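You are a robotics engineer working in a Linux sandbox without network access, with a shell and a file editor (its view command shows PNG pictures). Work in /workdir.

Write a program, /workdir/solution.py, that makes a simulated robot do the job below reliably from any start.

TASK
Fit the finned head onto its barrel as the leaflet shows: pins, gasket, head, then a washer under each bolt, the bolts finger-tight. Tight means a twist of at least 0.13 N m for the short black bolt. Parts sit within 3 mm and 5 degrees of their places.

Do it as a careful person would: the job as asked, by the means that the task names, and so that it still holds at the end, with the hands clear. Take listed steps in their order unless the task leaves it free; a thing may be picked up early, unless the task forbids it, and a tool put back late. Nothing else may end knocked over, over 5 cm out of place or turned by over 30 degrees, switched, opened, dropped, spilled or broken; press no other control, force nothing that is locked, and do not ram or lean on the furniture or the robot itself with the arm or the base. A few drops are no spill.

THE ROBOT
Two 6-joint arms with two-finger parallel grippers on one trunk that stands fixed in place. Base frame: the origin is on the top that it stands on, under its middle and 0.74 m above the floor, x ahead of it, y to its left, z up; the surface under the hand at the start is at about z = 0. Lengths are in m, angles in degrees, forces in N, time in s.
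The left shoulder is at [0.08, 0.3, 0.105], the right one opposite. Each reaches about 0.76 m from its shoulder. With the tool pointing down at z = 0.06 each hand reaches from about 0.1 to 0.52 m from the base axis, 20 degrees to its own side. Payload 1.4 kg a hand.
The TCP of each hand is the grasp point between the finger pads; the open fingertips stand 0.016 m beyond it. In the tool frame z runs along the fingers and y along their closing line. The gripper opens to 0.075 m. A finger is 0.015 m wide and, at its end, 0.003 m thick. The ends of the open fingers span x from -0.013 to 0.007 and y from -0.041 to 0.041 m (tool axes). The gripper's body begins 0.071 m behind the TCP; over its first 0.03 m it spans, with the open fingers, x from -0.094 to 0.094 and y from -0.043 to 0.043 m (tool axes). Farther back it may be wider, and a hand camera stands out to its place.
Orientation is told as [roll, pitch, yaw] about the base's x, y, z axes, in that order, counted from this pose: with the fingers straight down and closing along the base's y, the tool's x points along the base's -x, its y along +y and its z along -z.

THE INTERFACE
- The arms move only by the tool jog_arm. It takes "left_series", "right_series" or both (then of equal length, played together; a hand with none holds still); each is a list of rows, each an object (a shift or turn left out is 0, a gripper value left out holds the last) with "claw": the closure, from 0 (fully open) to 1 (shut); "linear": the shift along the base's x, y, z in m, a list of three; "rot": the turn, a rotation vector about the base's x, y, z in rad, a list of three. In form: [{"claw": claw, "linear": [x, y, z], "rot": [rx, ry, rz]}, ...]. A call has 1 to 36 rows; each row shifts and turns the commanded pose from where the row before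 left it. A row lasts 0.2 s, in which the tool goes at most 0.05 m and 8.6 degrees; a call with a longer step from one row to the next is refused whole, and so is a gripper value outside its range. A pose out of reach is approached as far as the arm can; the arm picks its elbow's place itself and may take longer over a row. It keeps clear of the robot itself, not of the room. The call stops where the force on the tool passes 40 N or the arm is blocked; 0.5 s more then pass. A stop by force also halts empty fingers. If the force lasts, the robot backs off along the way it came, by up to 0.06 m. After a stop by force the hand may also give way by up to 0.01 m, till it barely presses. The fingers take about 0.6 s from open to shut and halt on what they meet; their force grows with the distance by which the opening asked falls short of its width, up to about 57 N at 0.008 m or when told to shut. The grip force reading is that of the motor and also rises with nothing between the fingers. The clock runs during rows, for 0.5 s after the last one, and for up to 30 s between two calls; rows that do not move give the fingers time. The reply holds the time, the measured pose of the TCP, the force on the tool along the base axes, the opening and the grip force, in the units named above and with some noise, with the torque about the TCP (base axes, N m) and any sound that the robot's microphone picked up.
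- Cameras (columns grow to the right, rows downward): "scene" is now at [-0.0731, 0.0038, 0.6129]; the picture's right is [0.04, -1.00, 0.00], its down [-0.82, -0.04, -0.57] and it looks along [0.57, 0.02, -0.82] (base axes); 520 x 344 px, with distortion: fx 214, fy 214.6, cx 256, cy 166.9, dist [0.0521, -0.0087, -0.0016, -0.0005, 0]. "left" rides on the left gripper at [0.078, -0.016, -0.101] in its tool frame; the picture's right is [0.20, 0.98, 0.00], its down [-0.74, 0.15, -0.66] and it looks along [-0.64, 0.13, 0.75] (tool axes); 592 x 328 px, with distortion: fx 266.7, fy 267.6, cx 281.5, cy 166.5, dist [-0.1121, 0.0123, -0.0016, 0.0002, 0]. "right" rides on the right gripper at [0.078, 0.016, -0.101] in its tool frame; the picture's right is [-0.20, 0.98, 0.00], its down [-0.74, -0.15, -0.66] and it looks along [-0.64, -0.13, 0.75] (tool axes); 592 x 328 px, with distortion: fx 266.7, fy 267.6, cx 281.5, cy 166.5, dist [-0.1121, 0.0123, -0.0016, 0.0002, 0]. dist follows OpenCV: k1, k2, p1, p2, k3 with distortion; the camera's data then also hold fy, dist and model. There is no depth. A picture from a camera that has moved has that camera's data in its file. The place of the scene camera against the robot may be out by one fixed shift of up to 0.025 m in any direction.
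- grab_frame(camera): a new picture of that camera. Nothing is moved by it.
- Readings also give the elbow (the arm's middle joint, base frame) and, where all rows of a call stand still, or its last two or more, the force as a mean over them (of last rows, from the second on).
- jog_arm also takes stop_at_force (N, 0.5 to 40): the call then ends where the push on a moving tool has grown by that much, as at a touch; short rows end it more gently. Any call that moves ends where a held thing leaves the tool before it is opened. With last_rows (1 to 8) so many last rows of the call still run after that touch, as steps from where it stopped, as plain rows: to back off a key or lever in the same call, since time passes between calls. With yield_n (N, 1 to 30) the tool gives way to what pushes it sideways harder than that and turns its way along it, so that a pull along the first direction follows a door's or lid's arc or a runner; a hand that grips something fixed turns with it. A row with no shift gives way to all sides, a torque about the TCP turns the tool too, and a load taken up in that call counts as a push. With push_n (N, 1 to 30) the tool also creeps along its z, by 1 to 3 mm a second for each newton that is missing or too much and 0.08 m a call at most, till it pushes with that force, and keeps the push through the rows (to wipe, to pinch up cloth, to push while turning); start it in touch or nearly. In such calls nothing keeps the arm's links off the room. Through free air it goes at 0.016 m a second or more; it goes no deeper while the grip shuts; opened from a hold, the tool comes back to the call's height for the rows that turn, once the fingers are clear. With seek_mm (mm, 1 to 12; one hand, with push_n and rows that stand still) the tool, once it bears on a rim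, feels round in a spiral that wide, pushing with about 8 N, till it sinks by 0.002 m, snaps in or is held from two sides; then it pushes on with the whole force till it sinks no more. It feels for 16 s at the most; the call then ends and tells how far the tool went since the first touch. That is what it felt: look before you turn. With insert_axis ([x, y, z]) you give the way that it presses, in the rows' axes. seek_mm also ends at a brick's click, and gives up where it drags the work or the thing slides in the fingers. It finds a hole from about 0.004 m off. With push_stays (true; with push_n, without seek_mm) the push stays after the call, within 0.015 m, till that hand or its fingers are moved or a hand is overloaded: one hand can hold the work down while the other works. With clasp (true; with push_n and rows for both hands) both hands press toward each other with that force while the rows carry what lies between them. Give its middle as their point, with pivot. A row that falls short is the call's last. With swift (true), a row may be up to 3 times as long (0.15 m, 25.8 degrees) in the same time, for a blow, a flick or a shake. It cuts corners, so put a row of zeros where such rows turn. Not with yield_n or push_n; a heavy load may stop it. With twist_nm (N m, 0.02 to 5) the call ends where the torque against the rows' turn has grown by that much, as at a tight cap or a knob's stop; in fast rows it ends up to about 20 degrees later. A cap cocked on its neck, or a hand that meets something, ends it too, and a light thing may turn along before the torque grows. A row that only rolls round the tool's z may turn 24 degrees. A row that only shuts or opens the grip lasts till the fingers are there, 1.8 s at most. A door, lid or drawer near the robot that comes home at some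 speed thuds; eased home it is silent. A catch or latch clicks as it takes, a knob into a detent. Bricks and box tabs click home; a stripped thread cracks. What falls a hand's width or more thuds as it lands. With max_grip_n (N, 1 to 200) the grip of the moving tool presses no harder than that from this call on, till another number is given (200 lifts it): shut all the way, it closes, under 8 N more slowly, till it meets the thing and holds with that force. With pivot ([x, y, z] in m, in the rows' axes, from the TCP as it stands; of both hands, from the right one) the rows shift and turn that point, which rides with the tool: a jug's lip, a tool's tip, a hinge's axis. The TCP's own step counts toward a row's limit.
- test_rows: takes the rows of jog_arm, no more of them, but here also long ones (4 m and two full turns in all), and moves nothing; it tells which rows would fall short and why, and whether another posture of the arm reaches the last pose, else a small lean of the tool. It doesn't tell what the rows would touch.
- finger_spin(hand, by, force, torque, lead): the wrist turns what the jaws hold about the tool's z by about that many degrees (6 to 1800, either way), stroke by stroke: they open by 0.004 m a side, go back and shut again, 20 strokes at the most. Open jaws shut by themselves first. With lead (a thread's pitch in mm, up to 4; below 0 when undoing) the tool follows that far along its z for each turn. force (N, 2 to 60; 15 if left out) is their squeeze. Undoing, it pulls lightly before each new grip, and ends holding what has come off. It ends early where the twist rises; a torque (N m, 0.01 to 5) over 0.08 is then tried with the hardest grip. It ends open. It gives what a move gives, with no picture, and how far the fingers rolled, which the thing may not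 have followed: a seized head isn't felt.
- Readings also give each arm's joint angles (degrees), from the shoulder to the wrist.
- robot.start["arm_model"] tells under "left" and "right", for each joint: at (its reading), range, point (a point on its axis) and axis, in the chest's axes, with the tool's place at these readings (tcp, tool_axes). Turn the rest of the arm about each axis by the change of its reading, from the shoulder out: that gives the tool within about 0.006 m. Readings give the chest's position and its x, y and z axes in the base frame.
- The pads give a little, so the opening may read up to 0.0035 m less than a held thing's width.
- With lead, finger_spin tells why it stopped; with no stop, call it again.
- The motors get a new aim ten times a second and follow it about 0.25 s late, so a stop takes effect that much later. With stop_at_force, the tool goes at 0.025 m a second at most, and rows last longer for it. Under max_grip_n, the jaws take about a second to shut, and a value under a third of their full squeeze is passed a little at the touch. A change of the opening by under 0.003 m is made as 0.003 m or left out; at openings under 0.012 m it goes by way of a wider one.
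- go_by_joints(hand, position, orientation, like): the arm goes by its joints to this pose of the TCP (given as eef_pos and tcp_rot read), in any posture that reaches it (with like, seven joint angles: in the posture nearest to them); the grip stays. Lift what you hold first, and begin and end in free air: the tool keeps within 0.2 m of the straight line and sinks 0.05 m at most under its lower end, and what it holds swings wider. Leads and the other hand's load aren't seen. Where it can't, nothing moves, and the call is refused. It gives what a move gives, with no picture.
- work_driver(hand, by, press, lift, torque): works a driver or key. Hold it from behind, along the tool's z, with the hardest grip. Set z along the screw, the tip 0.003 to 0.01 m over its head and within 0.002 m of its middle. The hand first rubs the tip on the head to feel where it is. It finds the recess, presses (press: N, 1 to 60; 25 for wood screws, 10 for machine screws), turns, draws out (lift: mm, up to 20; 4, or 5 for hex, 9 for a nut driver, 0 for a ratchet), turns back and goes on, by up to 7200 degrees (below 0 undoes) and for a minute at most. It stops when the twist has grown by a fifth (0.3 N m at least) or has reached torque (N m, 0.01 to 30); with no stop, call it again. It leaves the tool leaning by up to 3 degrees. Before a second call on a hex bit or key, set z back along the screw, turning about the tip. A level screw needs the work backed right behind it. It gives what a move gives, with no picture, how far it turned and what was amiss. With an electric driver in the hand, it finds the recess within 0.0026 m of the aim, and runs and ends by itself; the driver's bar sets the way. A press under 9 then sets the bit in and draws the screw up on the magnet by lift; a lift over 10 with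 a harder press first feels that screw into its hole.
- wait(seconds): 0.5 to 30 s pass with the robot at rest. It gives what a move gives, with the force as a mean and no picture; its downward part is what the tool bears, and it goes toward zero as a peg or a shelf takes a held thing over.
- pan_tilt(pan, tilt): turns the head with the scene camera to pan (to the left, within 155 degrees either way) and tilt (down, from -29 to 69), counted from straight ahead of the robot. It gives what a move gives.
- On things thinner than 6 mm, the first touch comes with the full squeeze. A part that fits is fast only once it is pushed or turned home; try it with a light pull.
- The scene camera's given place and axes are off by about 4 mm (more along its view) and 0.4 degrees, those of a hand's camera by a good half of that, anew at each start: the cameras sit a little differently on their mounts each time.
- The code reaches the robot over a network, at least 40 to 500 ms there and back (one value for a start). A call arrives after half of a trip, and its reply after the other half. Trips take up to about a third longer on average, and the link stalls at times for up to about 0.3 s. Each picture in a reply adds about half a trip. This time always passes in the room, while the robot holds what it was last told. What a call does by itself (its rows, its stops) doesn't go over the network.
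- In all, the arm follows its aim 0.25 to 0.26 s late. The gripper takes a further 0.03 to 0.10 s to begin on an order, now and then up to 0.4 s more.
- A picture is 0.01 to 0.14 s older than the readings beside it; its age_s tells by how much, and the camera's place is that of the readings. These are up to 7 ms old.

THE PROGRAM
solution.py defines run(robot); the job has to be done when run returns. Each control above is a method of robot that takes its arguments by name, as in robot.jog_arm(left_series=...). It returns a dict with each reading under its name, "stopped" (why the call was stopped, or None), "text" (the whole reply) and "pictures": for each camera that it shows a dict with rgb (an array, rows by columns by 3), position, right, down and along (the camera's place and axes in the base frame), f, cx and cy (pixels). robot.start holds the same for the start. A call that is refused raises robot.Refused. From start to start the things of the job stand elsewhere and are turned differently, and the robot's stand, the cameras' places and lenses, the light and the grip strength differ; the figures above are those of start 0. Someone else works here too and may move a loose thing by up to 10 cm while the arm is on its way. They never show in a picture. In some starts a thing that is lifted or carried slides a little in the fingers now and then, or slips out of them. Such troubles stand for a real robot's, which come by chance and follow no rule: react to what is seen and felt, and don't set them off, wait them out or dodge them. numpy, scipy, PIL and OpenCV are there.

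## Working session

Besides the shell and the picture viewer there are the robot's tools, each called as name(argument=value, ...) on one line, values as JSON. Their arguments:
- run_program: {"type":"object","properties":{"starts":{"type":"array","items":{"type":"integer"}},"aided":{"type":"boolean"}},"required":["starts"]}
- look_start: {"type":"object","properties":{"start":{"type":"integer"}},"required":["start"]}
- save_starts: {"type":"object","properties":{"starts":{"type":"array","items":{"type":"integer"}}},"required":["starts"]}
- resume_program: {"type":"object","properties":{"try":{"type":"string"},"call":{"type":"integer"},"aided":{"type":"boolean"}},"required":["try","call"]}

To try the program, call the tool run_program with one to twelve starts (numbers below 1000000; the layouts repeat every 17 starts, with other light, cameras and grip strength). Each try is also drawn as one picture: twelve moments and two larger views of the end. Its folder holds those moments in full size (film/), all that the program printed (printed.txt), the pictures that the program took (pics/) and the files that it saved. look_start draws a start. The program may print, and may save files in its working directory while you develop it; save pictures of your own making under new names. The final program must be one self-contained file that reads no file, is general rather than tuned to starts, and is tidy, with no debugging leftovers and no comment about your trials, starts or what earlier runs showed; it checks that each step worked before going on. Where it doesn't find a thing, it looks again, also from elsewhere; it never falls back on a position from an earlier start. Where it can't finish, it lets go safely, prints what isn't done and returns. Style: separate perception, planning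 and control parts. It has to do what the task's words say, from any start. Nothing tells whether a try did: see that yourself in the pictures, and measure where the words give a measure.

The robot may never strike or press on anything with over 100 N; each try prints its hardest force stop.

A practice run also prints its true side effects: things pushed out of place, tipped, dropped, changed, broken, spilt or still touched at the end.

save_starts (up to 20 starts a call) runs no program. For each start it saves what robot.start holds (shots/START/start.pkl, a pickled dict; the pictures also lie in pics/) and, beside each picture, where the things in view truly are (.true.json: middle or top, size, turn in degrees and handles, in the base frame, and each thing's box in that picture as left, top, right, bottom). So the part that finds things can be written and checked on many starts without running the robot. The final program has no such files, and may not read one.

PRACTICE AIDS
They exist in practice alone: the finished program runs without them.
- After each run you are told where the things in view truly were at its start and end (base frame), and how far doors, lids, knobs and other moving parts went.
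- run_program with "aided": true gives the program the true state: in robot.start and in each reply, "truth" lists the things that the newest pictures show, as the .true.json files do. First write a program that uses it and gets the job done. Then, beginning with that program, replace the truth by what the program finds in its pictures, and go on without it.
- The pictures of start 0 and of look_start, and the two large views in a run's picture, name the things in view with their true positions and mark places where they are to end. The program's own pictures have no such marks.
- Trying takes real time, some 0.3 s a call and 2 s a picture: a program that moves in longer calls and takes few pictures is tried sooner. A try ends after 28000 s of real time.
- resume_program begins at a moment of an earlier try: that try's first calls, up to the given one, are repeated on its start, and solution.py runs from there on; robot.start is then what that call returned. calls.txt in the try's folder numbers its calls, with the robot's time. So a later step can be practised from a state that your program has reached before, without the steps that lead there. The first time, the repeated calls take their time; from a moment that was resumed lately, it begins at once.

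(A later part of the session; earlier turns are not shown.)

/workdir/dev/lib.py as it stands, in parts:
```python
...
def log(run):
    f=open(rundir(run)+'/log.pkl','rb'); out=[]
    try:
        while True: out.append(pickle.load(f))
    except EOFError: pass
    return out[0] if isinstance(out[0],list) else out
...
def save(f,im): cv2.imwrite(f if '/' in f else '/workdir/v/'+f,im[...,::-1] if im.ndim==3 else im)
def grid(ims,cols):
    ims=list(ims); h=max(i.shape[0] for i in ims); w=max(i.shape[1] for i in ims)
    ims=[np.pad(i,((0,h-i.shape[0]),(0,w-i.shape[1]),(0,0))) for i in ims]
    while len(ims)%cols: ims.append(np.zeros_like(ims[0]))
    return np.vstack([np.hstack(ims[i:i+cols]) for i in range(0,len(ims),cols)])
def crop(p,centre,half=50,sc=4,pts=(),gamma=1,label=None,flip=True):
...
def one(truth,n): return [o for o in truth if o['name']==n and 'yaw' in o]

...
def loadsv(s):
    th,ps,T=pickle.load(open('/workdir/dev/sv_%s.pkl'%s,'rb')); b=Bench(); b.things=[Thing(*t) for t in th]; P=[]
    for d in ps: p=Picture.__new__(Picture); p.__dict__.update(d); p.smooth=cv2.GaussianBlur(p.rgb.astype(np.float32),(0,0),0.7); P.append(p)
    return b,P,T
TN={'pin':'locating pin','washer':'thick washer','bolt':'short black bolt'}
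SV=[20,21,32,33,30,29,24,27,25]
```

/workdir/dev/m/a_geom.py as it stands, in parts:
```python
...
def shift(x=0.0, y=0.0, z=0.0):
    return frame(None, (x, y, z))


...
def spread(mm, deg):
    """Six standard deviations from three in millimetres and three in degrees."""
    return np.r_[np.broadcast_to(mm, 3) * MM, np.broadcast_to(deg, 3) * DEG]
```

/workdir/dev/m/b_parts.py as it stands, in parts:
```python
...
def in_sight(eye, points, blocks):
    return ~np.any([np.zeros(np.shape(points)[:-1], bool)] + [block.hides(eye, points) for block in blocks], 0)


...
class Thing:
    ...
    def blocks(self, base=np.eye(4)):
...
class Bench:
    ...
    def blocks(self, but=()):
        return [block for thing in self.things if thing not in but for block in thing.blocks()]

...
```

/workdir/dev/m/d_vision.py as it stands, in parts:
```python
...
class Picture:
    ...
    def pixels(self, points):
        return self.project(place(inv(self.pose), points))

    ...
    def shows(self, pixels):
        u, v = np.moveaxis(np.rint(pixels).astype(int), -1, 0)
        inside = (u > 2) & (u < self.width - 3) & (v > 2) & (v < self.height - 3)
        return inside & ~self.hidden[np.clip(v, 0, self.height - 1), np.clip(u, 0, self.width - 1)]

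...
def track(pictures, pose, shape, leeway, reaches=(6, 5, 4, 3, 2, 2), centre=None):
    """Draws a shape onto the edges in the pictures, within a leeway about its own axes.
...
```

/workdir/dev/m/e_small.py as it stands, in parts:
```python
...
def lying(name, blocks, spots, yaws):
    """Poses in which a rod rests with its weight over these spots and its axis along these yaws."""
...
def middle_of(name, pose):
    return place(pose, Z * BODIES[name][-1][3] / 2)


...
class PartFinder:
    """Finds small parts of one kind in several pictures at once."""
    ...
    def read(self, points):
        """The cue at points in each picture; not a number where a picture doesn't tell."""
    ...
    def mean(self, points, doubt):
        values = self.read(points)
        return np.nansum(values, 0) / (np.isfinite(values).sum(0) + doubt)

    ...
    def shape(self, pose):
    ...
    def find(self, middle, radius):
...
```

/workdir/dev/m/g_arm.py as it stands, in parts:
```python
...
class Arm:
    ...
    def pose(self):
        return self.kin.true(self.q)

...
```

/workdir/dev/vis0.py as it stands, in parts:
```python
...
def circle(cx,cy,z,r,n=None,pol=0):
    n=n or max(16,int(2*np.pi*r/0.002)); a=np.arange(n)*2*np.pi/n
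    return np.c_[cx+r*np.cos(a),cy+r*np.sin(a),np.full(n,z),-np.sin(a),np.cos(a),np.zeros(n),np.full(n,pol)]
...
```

```bash
cd /workdir/dev; cat m/h_work.py harness.py x10.py build.sh l9.py lib.py prep.py
```

```text
# ---------------------------------------------------------------- control: moving about and looking

LANDMARKS = ("barrel", "gasket", "head", "gasket board", "bolt board")
SMALL_THINGS_LAYER = Block.on(np.eye(4), 0.3, 0, 0, 0.07, 1, 1)


class Workplace:
    """Both arms at the table: leads them about, and finds out with their cameras what is where."""

    def __init__(self, robot):
        self.robot = robot
        self.arms = [Arm(robot, side) for side in ("left", "right")]
        self.calibration = Calibration([arm.kin for arm in self.arms])
        self.bench = Bench()

    def other(self, arm):
        return self.arms[arm is self.arms[0]]

    def nearer_first(self, point):
        return sorted(self.arms, key=lambda arm: norm(point - arm.kin.base))

    def room(self, arm, but=(), width=None, load=None, extra=()):
        other = self.other(arm)
        blocks = [TABLE, MAST, *arm_blocks(other.kin, other.q), *self.bench.blocks(but), *extra]
        return Room(arm.kin, blocks, arm.width if width is None else width, load)

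    def go(self, arm, q, room=None, wanted=0.025, **options):
        if np.abs(q - arm.q).max() > 1.5:
            arm.travel((room or self.room(arm)).route(arm.q, q, wanted), **options)

    def park(self, arm):
        self.go(arm, PARKED)

    # -- the large things

    def scene_pictures(self):
        for pan, tilt in ((0, 55), (25, 60), (-25, 60), (0, 42)):
            self.robot.pan_tilt(pan=pan, tilt=tilt)
            yield Picture(self.robot.grab_frame(camera="scene")["pictures"]["scene"])

    def find_large_things(self):
        """Finds the large things roughly with the scene camera, whose height the barrel corrects."""
        missing, lift = list(LEVELS), None
        for picture in self.scene_pictures():
            barrel = find_large(picture, "barrel") if lift is None else None
            lift = lift if barrel is None else DECK_Z - barrel[2, 3]
            picture.pose = shift(0, 0, lift or 0) @ picture.pose
            for name in list(missing):
                pose = find_large(picture, name)
                if pose is not None:
                    self.bench.things.append(Thing(name, upright(*pose[:2, 3], LEVELS[name], yaw_of(pose))))
                    missing.remove(name)
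                    self.overview = picture if name == "leaflet" else getattr(self, "overview", None)
            if not missing:
                return
        raise Trouble("not found: " + ", ".join(missing))

    def fit_large(self, picture, thing):
        shape = self.bench.shape(thing)
        if self.calibration.count(kin=picture.kin) < 2:
            return locate(picture, [thing.pose], shape, 56)
        fit = track([picture], thing.pose, shape, spread(3, 0.7), (5, 4, 3, 2, 2))
        if fit.score > 0.75 and self.calibration.count(thing=thing):
            return fit
        poses = [thing.pose @ turn(2, yaw) for yaw in (-4, -2, 0, 2, 4)]
        anew = locate_level(picture, poses, shape, 28, spread((10, 10, 3), (0.7, 0.7, 3)))
        return anew if anew.score > fit.score + 0.05 else fit

    def sight(self, picture, things):
        """Fits the large things that a hand's picture shows; gives those that were found."""
        found = []
        for thing in things:
            eye, others = picture.pose[:3, 3], self.bench.blocks([thing])
            edges = place(thing.pose, thing.outline(place(inv(thing.pose), eye))[:, :3])
            least = 0.35 if "board" in thing.name else 0.5
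            if norm(eye - thing.pose[:3, 3]) > 0.42 or view_of(picture, picture.pose, edges, others).mean() < least:
                continue
            fit = self.fit_large(picture, thing)
            say(thing.name, 'score %.2f shown %.2f' % (fit.score, fit.shown), untwist(inv(thing.pose) @ fit.pose) / U6)  # DEV
            if fit.score > 0.6 and fit.shown > 0.3:
                self.calibration.add(picture, thing, fit)
                found.append(thing)
                self.check_front(picture, thing, fit)
        return found

    def check_front(self, picture, thing, fit):
        if thing.name in FRONTS and not thing.fitted:
            exact = copy.copy(picture)
            exact.pose = thing.pose @ inv(self.calibration.sightings[-1][3])
            thing.front_evidence += front_evidence(exact, thing, self.bench.blocks([thing]))
            say('   front %.2f' % thing.front_evidence)  # DEV
            if thing.front_evidence < 0:
                self.calibration.turn_round(thing)

    def go_to_best(self, arm, views, merit, wanted):
        """Takes the hand's camera to the best of some viewpoints that has room; gives its picture."""
        room = self.room(arm, extra=[SMALL_THINGS_LAYER])
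        ranked = [q for q, _ in sorted(views, key=lambda v: np.abs(v[0] - arm.q).max() / 4000 - merit(*v))]
        for need in (wanted, 0.7 * wanted):
            for q in itertools.islice((q for q in ranked if room.round_all(q) > need), 4):
                try:
                    way = room.route(arm.q, q, need)
                except Trouble:
                    continue
                arm.travel(way)
                return arm.picture()
        raise Trouble("no place to look from")

    def calibrate(self, arm):
        """Looks at the barrel from several postures, which shows how the arm differs from its readings."""
        barrel, pictures = self.bench["barrel"], []
        deck = place(barrel.pose, DECK_OUTLINE[::6, :3])
        views = [(q, camera) for q, camera in viewpoints(arm.kin, [barrel.pose[:3, 3]], (0.17, 0.27), (-10, 30))
                 if unit(camera[:3, 3] - barrel.pose[:3, 3])[2] > 0.6 and view_of(arm.lens, camera, deck, []).mean() > 0.9]
        for _ in range(6):
            first = not pictures
            picture = self.go_to_best(arm, views, lambda q, _: self.calibration.gain(arm.kin, q, barrel) / 16
                                      - first * norm(q[4:] - (90, 0)) / 300, (0.06, 0.04, 0.03)[len(pictures)])
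            views = [view for view in views if np.abs(view[0] - arm.q).max() > 10]
            if self.sight(picture, [barrel]):
                for thing in self.bench.things:
                    if not self.calibration.count(thing=thing):
                        thing.pose = shift(*(barrel.pose - barrel.first_pose)[:3, 3]) @ thing.first_pose
                if not first:
                    self.sight(picture, self.bench.all(*LANDMARKS[1:]))
                pictures.append(picture)
            if len(pictures) == 3:
                return pictures
        raise Trouble(f"the {arm.side} hand's camera doesn't find the barrel")

    def comb(self, arm, middle, half, count, pictures=()):
        """Takes pictures till the table round a place has been seen from several sides."""
        grid = box_corners(*[np.arange(-h - 0.1, h + 0.101, 0.02) for h in half], [0.015])
        weights = np.exp(-norm(np.maximum(np.abs(grid[:, :2]) - half, 0), axis=1) / 0.08)
        spots, blocks, pictures = place(middle, grid), self.bench.blocks(), list(pictures)
        bare = in_sight(9 * Z, spots, blocks) & within_reach(spots)
        coverage = Coverage(spots[bare], weights[bare], blocks)
        views = list(viewpoints(arm.kin, spots[bare & (weights > 0.5)], (0.2, 0.3), (-25, 15)))
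        for picture in pictures:
            coverage.add(picture)
        for _ in range(count):
            pictures.append(self.go_to_best(arm, views, lambda _, camera: coverage.gain(arm.lens, camera), 0.03))
            self.sight(pictures[-1], self.bench.all(*LANDMARKS))
            coverage.add(pictures[-1])
        return pictures

    def survey(self):
        for arm in self.arms:
            self.calibration.see_fingers(arm.kin, arm.picture(self.robot.start["pictures"][arm.side]), arm.width)
            arm.travel([PARKED])
            self.calibration.see_fingers(arm.kin, arm.picture(), arm.width)
            arm.grip(0.026)
            arm.picture()
        self.find_large_things()
        self.bench.things.sort(key=lambda thing: thing.name != "barrel")
        for arm, name in zip(self.arms, ("gasket board", "bolt board")):
            pictures, board = self.calibrate(arm), self.bench[name]
            self.comb(arm, board.pose, BODIES[name][0][4:], 6, pictures)
            self.park(arm)


# ================================================================ dev harness
import sys, pickle, time, traceback
np.set_printoptions(precision=2, suppress=True, linewidth=220)
U6 = spread(1, 1)


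class Logged:
    def __init__(s, robot, n0=0):
        s.__dict__.update(robot=robot, start=robot.start, Refused=robot.Refused, n=n0, truth=robot.start.get('truth'), t=0, job=None, f=open('log.pkl', 'wb'))
        pickle.dump(('start', {}, robot.start, {}), s.f)

    def __getattr__(s, name):
        if name.startswith('__'): raise AttributeError(name)
        def call(**k):
            s.n += 1
            extra = {'n': s.n}
            if s.job is not None:
                for a in s.job.arms: extra[a.side] = (a.q.copy(), a.kin.flaws.copy(), a.width, a.aim.copy())
                extra['things'] = [(t.name, t.pose.copy(), [(p.name, p.pose.copy()) for p in t.fitted]) for t in s.job.bench.things]
            r = getattr(s.robot, name)(**k)
            pickle.dump((name, k, r, extra), s.f); s.f.flush()
            if r.get('truth'): s.truth = r['truth']
            s.t = r.get('time_s', s.t)
            if r.get('stopped'): print('   [stop]', s.n, name, r['stopped'])
            return r
        return call

    def __reduce__(s): return (int, (s.n,))


DEV = {}
def tr(name): return [o for o in DEV['robot'].truth or [] if name in o['name'] and 'yaw' in o]
def say(*a): print('[%d %.0fs c%.0f]' % (DEV['robot'].n, DEV['robot'].t, time.process_time()), *a, flush=True)


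class DevPickler(pickle.Pickler):
    def persistent_id(s, o):
        if isinstance(o, type) and globals().get(o.__name__) is o: return o.__name__


class DevUnpickler(pickle.Unpickler):
    def persistent_load(s, name): return globals()[name]


def checkpoint(job, name):
    job.arms[0].note(job.robot.wait(seconds=0.5))
    job.dev_truth = job.robot.truth
    DevPickler(open('ck_%s.pkl' % name, 'wb')).dump(job); say('CHECKPOINT', name, 'call', job.robot.n)


def dev_run(robot, make, body, resume=None):
    sys.stdout = open('out.txt', 'w'); t0 = time.time()
    if resume:
        job = DevUnpickler(open(resume, 'rb')).load(); lr = DEV['robot'] = Logged(robot, job.robot); job.robot = lr
        lr.truth = lr.truth or job.dev_truth
        for a in job.arms: a.robot = lr
        for v in vars(job).values():
            if hasattr(v, 'robot'): v.robot = lr
    else:
        lr = DEV['robot'] = Logged(robot); job = make(lr)
    lr.job = job
    try: body(job)
    except Exception: traceback.print_exc(file=sys.stdout)
    say('end; real %.0f s' % (time.time() - t0))


def body(j):
    j.survey(); checkpoint(j, 'survey')


def run(robot): dev_run(robot, Workplace, body)
#!/bin/bash
cd /workdir/dev
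cat $(for f in $(cat order.txt); do echo m/$f.py; done) harness.py "$@" > ../solution.py
python3 -c "import ast;ast.parse(open('/workdir/solution.py').read())"
exec(open('lib.py').read())
name=sys.argv[1]
for s in SV:
    b,P,T=loadsv(s); t0=time.time(); board=b['gasket board' if name=='pin' else 'bolt board']
    P=[p for p in P if (p.cam=='left')==(name=='pin')]
    F=PartFinder(name,P,b); R=F.find(board.pose[:3,3],.26); C=np.array([o['centre'] for o in one(T,TN[name]) if name!='bolt' or o['tilt']>30]); out=[]
    for m0,m1,f in R:
        d=norm(C-middle_of(name,f.pose),axis=1); out.append('%.2f/%.2f/%.2f%s%s'%(m0,m1,f.score,'L' if lies(f.pose) else 'S',' <%.1f>'%(d.min()*1e3) if d.min()<.012 else ''))
    print(s,len(C),'%.1fs'%(time.time()-t0),'  '.join(out))
import pickle,time,sys,glob,json
for f in open('/workdir/dev/order.txt').read().split(): exec(compile(open(f'/workdir/dev/m/{f}.py').read(),f'/workdir/dev/m/{f}.py','exec'))
np.set_printoptions(precision=2,suppress=True,linewidth=220); U6=spread(1,1)
def rundir(run): return glob.glob(f'/workdir/runs/{run}*')[0]
def log(run):
    f=open(rundir(run)+'/log.pkl','rb'); out=[]
    try:
        while True: out.append(pickle.load(f))
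    except EOFError: pass
    return out[0] if isinstance(out[0],list) else out
def shots(run,cam=None):
    out=[]
    for name,k,r,x in log(run):
        if name=='grab_frame' and (cam is None or k['camera']==cam):
            c=k['camera']; p=Picture(r['pictures'][c]); p.n=x['n']; p.cam=c; p.truth=r.get('truth'); p.x=x
            if c in x:
                p.kin=Kinematics(c); p.kin.set_flaws(x[c][1]); p.q=x[c][0]; p.w=x[c][2]; p.tool=p.kin.true(p.q); p.pose=p.tool@p.kin.mount
                p.hidden=p.cover([place(p.tool,h) for h in hand_hulls(p.w)])
            out.append(p)
    return out
def save(f,im): cv2.imwrite(f if '/' in f else '/workdir/v/'+f,im[...,::-1] if im.ndim==3 else im)
def grid(ims,cols):
    ims=list(ims); h=max(i.shape[0] for i in ims); w=max(i.shape[1] for i in ims)
    ims=[np.pad(i,((0,h-i.shape[0]),(0,w-i.shape[1]),(0,0))) for i in ims]
    while len(ims)%cols: ims.append(np.zeros_like(ims[0]))
    return np.vstack([np.hstack(ims[i:i+cols]) for i in range(0,len(ims),cols)])
def crop(p,centre,half=50,sc=4,pts=(),gamma=1,label=None,flip=True):
    c=np.rint(p.pixels(np.array(centre)) if len(centre)==3 else centre).astype(int); hx,hy=np.broadcast_to(half,2)
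    im=cv2.warpAffine(p.rgb,np.array([[sc,0,(hx-c[0]+.5)*sc-.5],[0,sc,(hy-c[1]+.5)*sc-.5]],float),(int(2*hx*sc),int(2*hy*sc)),flags=cv2.INTER_CUBIC)
    if gamma!=1: im=(255*(im/255.)**gamma).astype(np.uint8)
    for P,col in zip(pts,[(0,255,0),(255,0,255),(0,255,255),(255,255,0)]*3):
        if len(P)==0: continue
        uv=p.pixels(np.array(P)[:,:3]) if np.shape(P)[1]>2 else np.array(P)
        for u,v in (uv-c+[hx+.5,hy+.5])*sc-.5:
            if abs(u)<1e4 and abs(v)<1e4: cv2.circle(im,(int(round(u)),int(round(v))),1 if sc>=4 else 0,col,-1)
    if flip and getattr(p,'cam','')!='scene': im=im[::-1,::-1].copy()
    cv2.putText(im,str(label if label is not None else getattr(p,'n','')),(3,14),0,0.5,(255,0,0),1)
    return im
def outl(p,pose,shape): return carried(pose,shape(place(inv(pose),p.pose[:3,3])))
def motion(run,n0=0,n1=10**9,side=None):
    for name,k,r,x in log(run)[1:]:
        if n0<=x['n']<=n1 and 'time_s' in r and name!='grab_frame':
            for s in ([side] if side else [a for a in ('left','right') if a+'_series' in k or k.get('hand')==a]):
                print(x['n'],name,r['time_s'],s,np.array(r[s+'_eef_pos'])*1000,r[s+'_tcp_rot'],'F',r[s+'_wrist_force'],'w',r[s+'_gripper_width'],r[s+'_gripper_force'],r['stopped'] or '')
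def ortho(p,z,x0,x1,y0,y1,res=0.0004,gamma=0.6,lines=True):
    ys,xs=np.meshgrid(np.arange(y1,y0,-res),np.arange(x1,x0,-res))
    uv=p.pixels(np.stack([xs,ys,0*xs+z],-1)).astype(np.float32)
    im=cv2.remap(p.rgb,uv[...,0],uv[...,1],cv2.INTER_CUBIC); im=(255*(im/255.)**gamma).astype(np.uint8)
    if not lines: return im
    for x in np.arange(np.ceil(x0*100)+1,x1*100):
        v=int(round((x1-x/100)/res)); im[v:v+1,::4]=(255,0,0); cv2.putText(im,str(int(x*10)),(0,v),0,0.3,(255,0,0),1)
    for y in np.arange(np.ceil(y0*100)+1,y1*100):
        u=int(round((y1-y/100)/res)); im[::4,u:u+1]=(255,0,0)
        if y%2==0: cv2.putText(im,str(int(y*10)),(u-12,10),0,0.3,(0,0,255),1)
    return im
def things(s):
    out={}
    for c in ('scene','left','right'):
        d=json.load(open(f'/workdir/shots/{s}/pics/000_{c}.true.json')); d=d if isinstance(d,list) else d['things']
        for o in d:
            if 'yaw' in o: out[(o['name'],tuple(o['centre']))]=o
    return list(out.values())
def reg(p,pose,shape,lee=spread(3,.6)):
    f=track([p],pose,shape,lee); p.pose=pose@inv(f.pose)@p.pose; return f
def start(s):
    d=pickle.load(open(f'/workdir/shots/{s}/start.pkl','rb')); p=Picture(d['pictures']['scene']); p.cam='scene'; p.truth=things(s); p.n=s; return p
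def one(truth,n): return [o for o in truth if o['name']==n and 'yaw' in o]

def alltruth(run):
    T={}
    for name,k,r,x in log(run):
        for o in r.get('truth') or []:
            if 'yaw' in o: T[o['name'],tuple(o['centre'])]=o
    return list(T.values())
NAMES={'barrel':('finned cylinder barrel',.09),'gasket':('copper head gasket',.024),'head':('finned cylinder head',.008),'gasket board':('gasket board',0),'bolt board':('bolt board',0),'leaflet':('leaflet',0)}
def truepose(T,n):
    o=one(T,NAMES[n][0])[0]; return upright(*o['centre'][:2],NAMES[n][1],o['yaw'])@shift(0,.011*(n=='gasket'),0)
SURV=['024_start20']+['025_start%d'%s for s in (21,32,33,30,29,24,27,25)]
def truebench(T):
    b=Bench(); b.things=[Thing(n,truepose(T,n)) for n in NAMES if one(T,NAMES[n][0])]; return b
def survey(run):
    """hand pictures with final calibration; bench as believed; truth"""
    L=log(run); x=L[-1][3]; T=alltruth(run); b=Bench(); b.things=[Thing(n,P) for n,P,_ in x['things']]; out=[]
    for p in shots(run):
        if p.cam!='scene' and p.n>12:
            p.kin.set_flaws(x[p.cam][1]); p.pose=p.kin.true(p.q)@p.kin.mount; out.append(p)
    return out,b,T
VERB=[0]
def say(*a):
    if VERB[0]: print(*a)
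def replay(run):
    L=log(run); R=type('R',(),{'start':L[0][2]}); w=Workplace(R); pics={'left':[],'right':[]}; A={a.side:a for a in w.arms}
    for a in w.arms: w.calibration.see_fingers(a.kin,a.picture(R.start['pictures'][a.side]),a.width)
    for p in shots(run):
        if p.cam=='scene': w.scene=p; continue
        a=A[p.cam]; p.kin=a.kin; p.pose=a.kin.true(p.q)@a.kin.mount; a.lens=p; a.reading=PARKED.copy(); a.play=np.zeros(6); a.width=p.w
        if p.n<=12:
            if p.w>.07: w.calibration.see_fingers(a.kin,p,p.w)
            continue
        if not w.bench.things: w.bench.things=[Thing(n,P) for n,P,_ in p.x['things']]
        k=len(pics[p.cam]); b=w.bench['barrel']; w.sight(p,[b])
        for t in w.bench.things:
            if not w.calibration.count(thing=t): t.pose=shift(*(b.pose-b.first_pose)[:3,3])@t.first_pose
        if k: w.sight(p,w.bench.all(*LANDMARKS[1:]))
        pics[p.cam].append(p)
    for p in pics['left']+pics['right']: p.pose=p.kin.true(p.q)@p.kin.mount
    return w,pics,alltruth(run)
def loadsv(s):
    th,ps,T=pickle.load(open('/workdir/dev/sv_%s.pkl'%s,'rb')); b=Bench(); b.things=[Thing(*t) for t in th]; P=[]
    for d in ps: p=Picture.__new__(Picture); p.__dict__.update(d); p.smooth=cv2.GaussianBlur(p.rgb.astype(np.float32),(0,0),0.7); P.append(p)
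    return b,P,T
TN={'pin':'locating pin','washer':'thick washer','bolt':'short black bolt'}
SV=[20,21,32,33,30,29,24,27,25]
exec(open('lib.py').read())
out={}
for run in (sys.argv[1:] or SURV):
    w,pics,T=replay(run); b=w.bench
    for p in pics['left']+pics['right']: b.register(p,b.all(*LANDMARKS)); p.__dict__.pop('directions',None)
    o=np.array([[*b[n].pose[:2,3],*truepose(T,n)[:2,3]] for n in LANDMARKS]); a,t=o[:,:2]@(1,1j),o[:,2:]@(1,1j)
    r=np.angle(((t-t.mean())*(a-a.mean()).conj()).sum()); d=t.mean()-a.mean()*np.exp(1j*r); W=upright(d.real,d.imag,0,r/DEG)
    for p in pics['left']+pics['right']: p.pose=W@p.pose; del p.smooth,p.kin
    for t in b.things: t.pose=W@t.pose
    b['leaflet'].pose=truepose(things(int(run.split('start')[1])%17),'leaflet')
    pickle.dump(([(t.name,t.pose) for t in b.things],[vars(p) for p in pics['left']+pics['right']],T),open('/workdir/dev/sv_%s.pkl'%run.split('start')[1],'wb'))
```

View /workdir/start0/pics/000_scene.png

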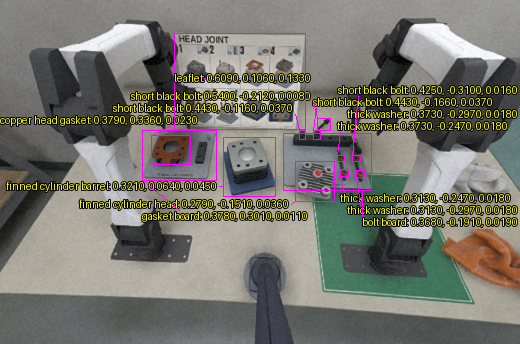

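```bash
cd /workdir/dev; cat > l10.py <<'E'
exec(open('lib.py').read())
name=sys.argv[1]; ims=[]
for s in map(int,sys.argv[2:]):
    b,P,T=loadsv(s); P=[p for p in P if (p.cam=='left')==(name=='pin')]
    for o in one(T,TN[name]):
        c=np.array(o['centre']); Q=[p for p in P if p.shows(p.pixels(c)) and in_sight(p.pose[:3,3],c+.005*Z,b.blocks())]
        Q.sort(key=lambda p:norm(c-p.pose[:3,3]))
        row=[crop(p,c,22,4,label='%d %d %.2f'%(s,p.n,norm(c-p.pose[:3,3]))) for p in Q[:7]]
        ims+=row+[row[0]*0]*(7-len(row))
save('a.png',grid(ims,7))
E
rm -f ../v/a.png; python3 l10.py pin 20 21 32
```

```text
(no output)
```

View /workdir/v/a.png

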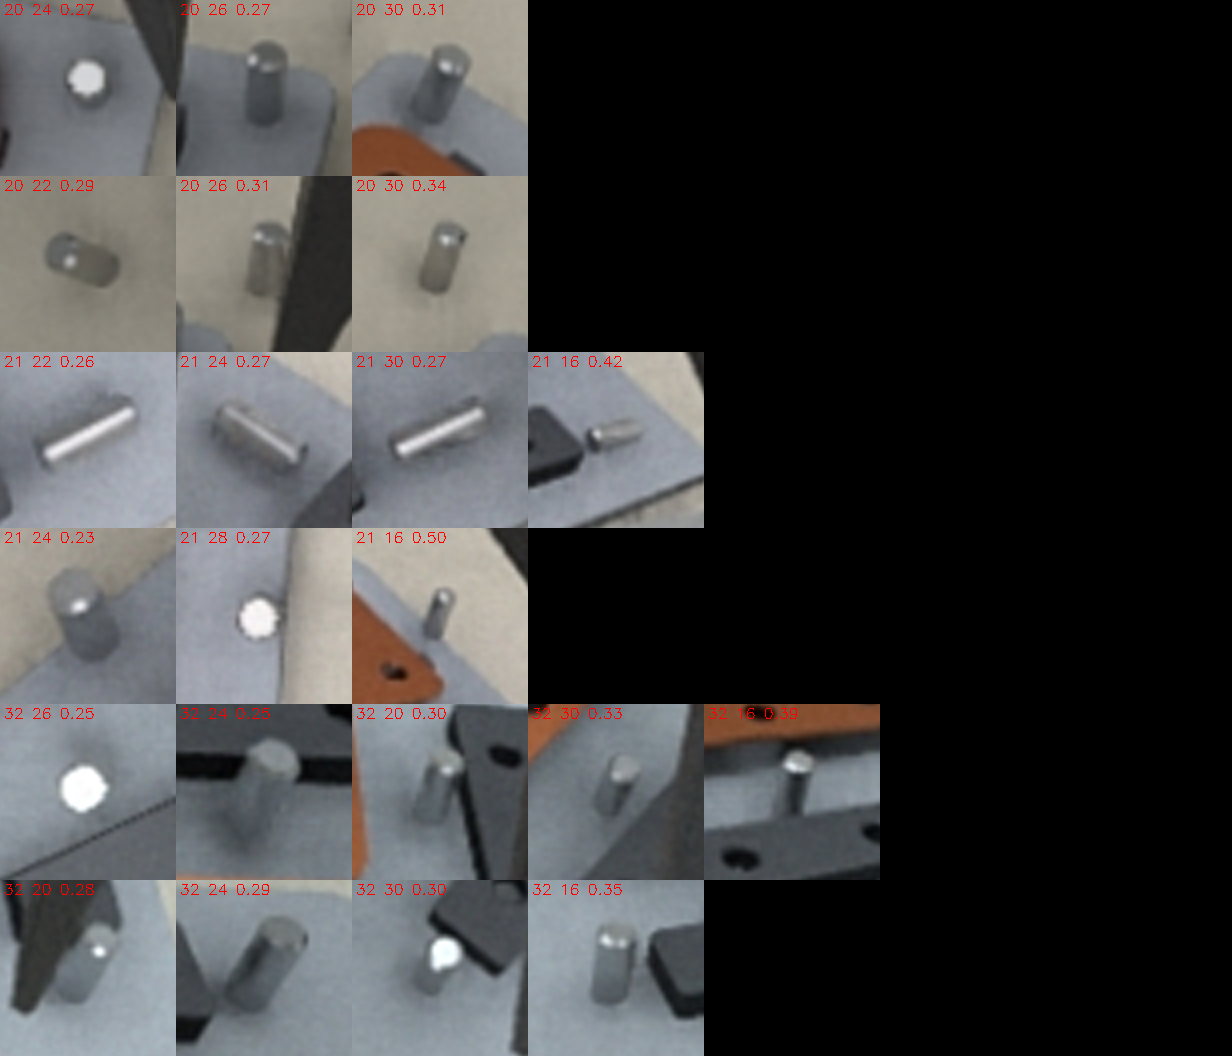

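```bash
cd /workdir/dev; cat > l11.py <<'E'
exec(open('lib.py').read())
s=int(sys.argv[1]); b,P,T=loadsv(s); P=[p for p in P if p.cam=='left']
F=PartFinder('pin',P,b); R=F.find(b['gasket board'].pose[:3,3],.26)
ims=[]
for p,c in list(zip(P,F.cues))[3:7]:
    im=p.rgb.copy()
    for m0,m1,f in R:
        u,v=p.pixels(middle_of('pin',f.pose)).astype(int); cv2.circle(im,(int(u),int(v)),8,(255,0,0),1)
    cu=np.where(np.isnan(c)[...,None],(0,0,120),np.nan_to_num(c)[...,None]*255).astype(np.uint8)
    ims+=[im[::-1,::-1],cu[::-1,::-1]]
save('a.png',grid(ims,2))
E
rm -f ../v/a.png; python3 l11.py 20
```

```text
(no output)
```

View /workdir/v/a.png

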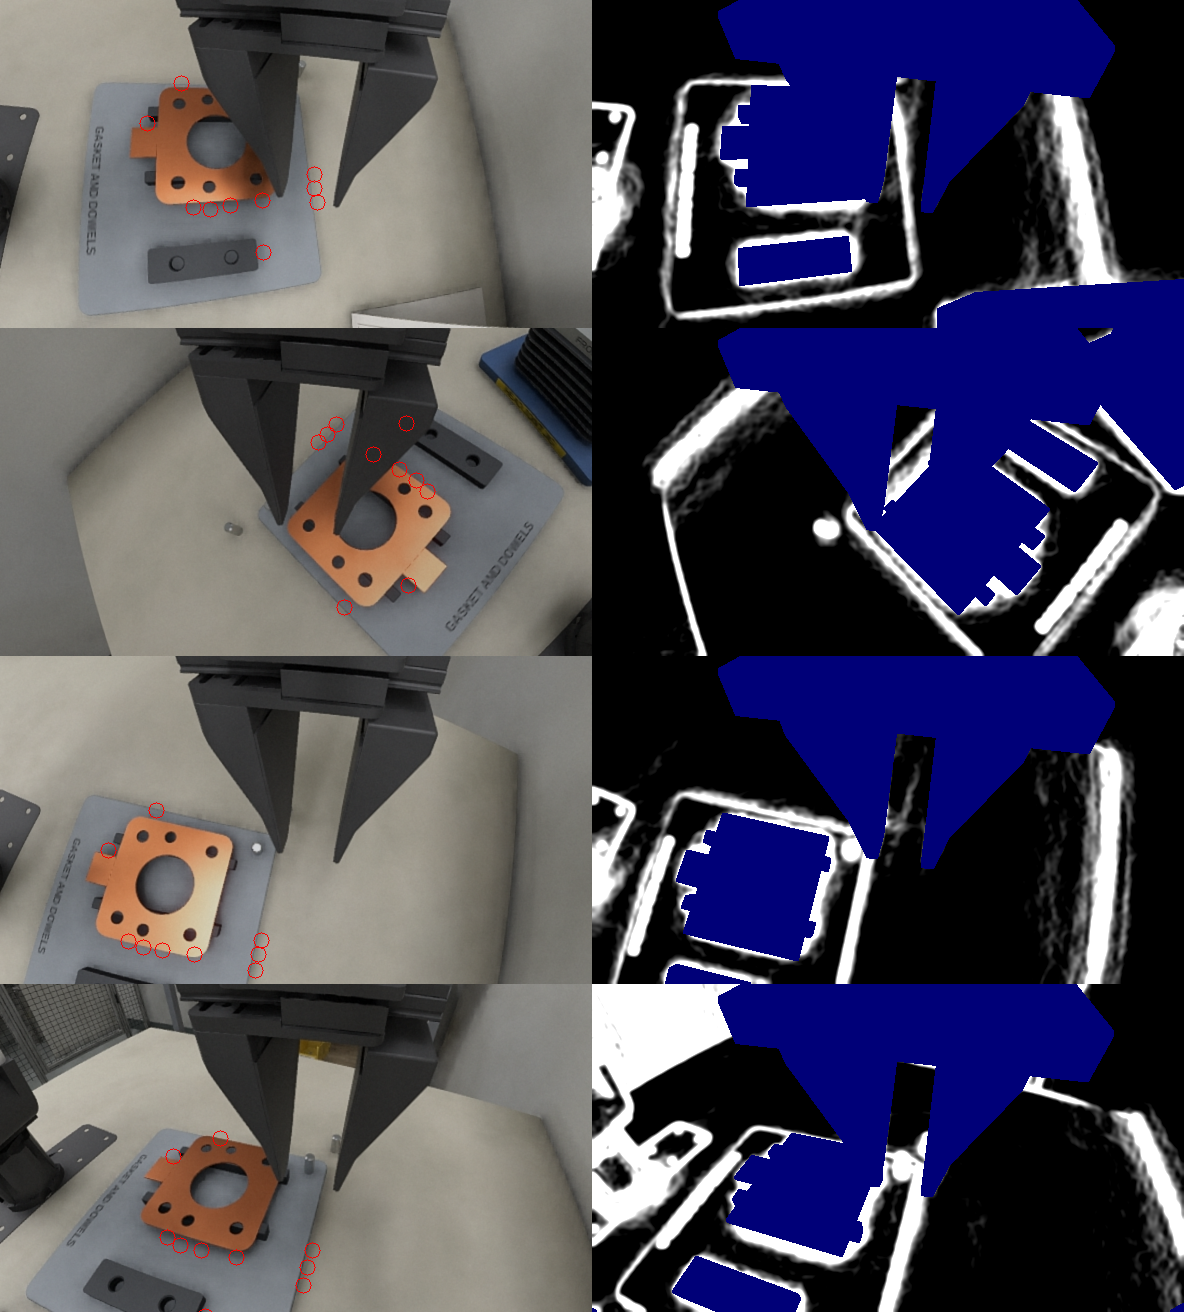

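```bash
cd /workdir/dev; cat > l12.py <<'E'
exec(open('lib.py').read())
for s in SV:
    b,P,T=loadsv(s); P=[p for p in P if p.cam=='left']; F=PartFinder('pin',P,b); out=[]
    for o in one(T,TN['pin']):
        c=np.array(o['centre'])
        if o['tilt']>30:
            f=max((F.fit(q) for q in lying('pin',F.ground,np.tile(c,(9,1)),np.arange(0,180,20.))),key=lambda f:f.score)
        else: f=F.fit(shift(*(c-.012*Z)))
        per=[track([p],f.pose,F.shape(f.pose),spread(.3,.1),(2,)) for p in P if norm(c-p.pose[:3,3])<.4 and p.shows(p.pixels(c))]
        out.append('%.2f %s e%s per %s'%(f.score,'L' if o['tilt']>30 else 'S',(middle_of('pin',f.pose)-c)*1e3,np.array([g.score for g in per])))
    print(s,*out,sep='\n   ')
def cue2(p):
    med=cv2.medianBlur(p.rgb,21).astype(np.float32); d=np.log(p.smooth+8)-np.log(med+8)
    return np.clip(cv2.GaussianBlur(np.minimum(np.abs(d).mean(2),.15),(0,0),1.5)/.1,0,1)
ims=[]
for s,k in ((20,4),(20,6),(32,4),(32,5)):
    b,P,T=loadsv(s); p=P[k]
    ims+=[p.rgb[::-1,::-1],np.repeat((cue2(p)*255).astype(np.uint8)[::-1,::-1,None],3,2)]
save('a.png',grid(ims,2))
E
rm -f ../v/a.png; python3 l12.py
```

```text
20
   0.76 S e[0.65 0.47 0.02] per [0.4  0.97 0.87]
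   0.93 S e[ 1.16  0.19 -0.11] per [0.95 0.92 0.92]
21
   0.52 L e[ 0.49  0.35 -0.88] per [0.62 0.42 0.55]
   0.52 S e[-0.17  0.07  0.33] per [0.83 0.25]
32
   0.65 S e[0.46 0.39 0.1 ] per [0.72 0.73 0.74 0.23 0.85]
   0.85 S e[-0.04  0.04  0.21] per [0.91 0.88 0.88 0.74]
33
   0.90 S e[0.49 0.21 0.38] per [0.87 1.  ]
   0.79 S e[0.13 0.31 0.24] per [0.8  0.75 0.72 0.83 0.84 0.77 0.82]
30
   0.75 S e[0.29 1.21 0.13] per [0.69 0.58 0.8  0.82 0.85 0.77]
   0.85 S e[0.89 0.1  0.25] per [0.8  0.88 0.91]
29
   0.65 S e[ 0.14  0.91 -0.37] per [0.65 0.53 0.79 0.67]
   0.68 S e[ 0.14  0.09 -0.14] per [0.84 0.72 0.47]
24
   0.84 S e[0.1  0.2  0.19] per [0.89 0.72 0.83 0.86 0.92]
   0.77 S e[ 0.02 -0.17  0.31] per [0.9  0.65 0.69 0.8 ]
27
   0.75 S e[-0.15  0.74  0.17] per [0.74 0.68 0.77 0.74 0.65 0.82]
   0.79 S e[-0.44  1.2   0.2 ] per [0.63 0.78 0.85 0.87 0.86]
25
   0.71 S e[0.39 1.38 0.2 ] per [0.72 0.55 0.73 0.85 0.72]
   0.67 S e[ 0.11  0.19 -0.11] per [0.7  0.67 0.76 0.55]
```

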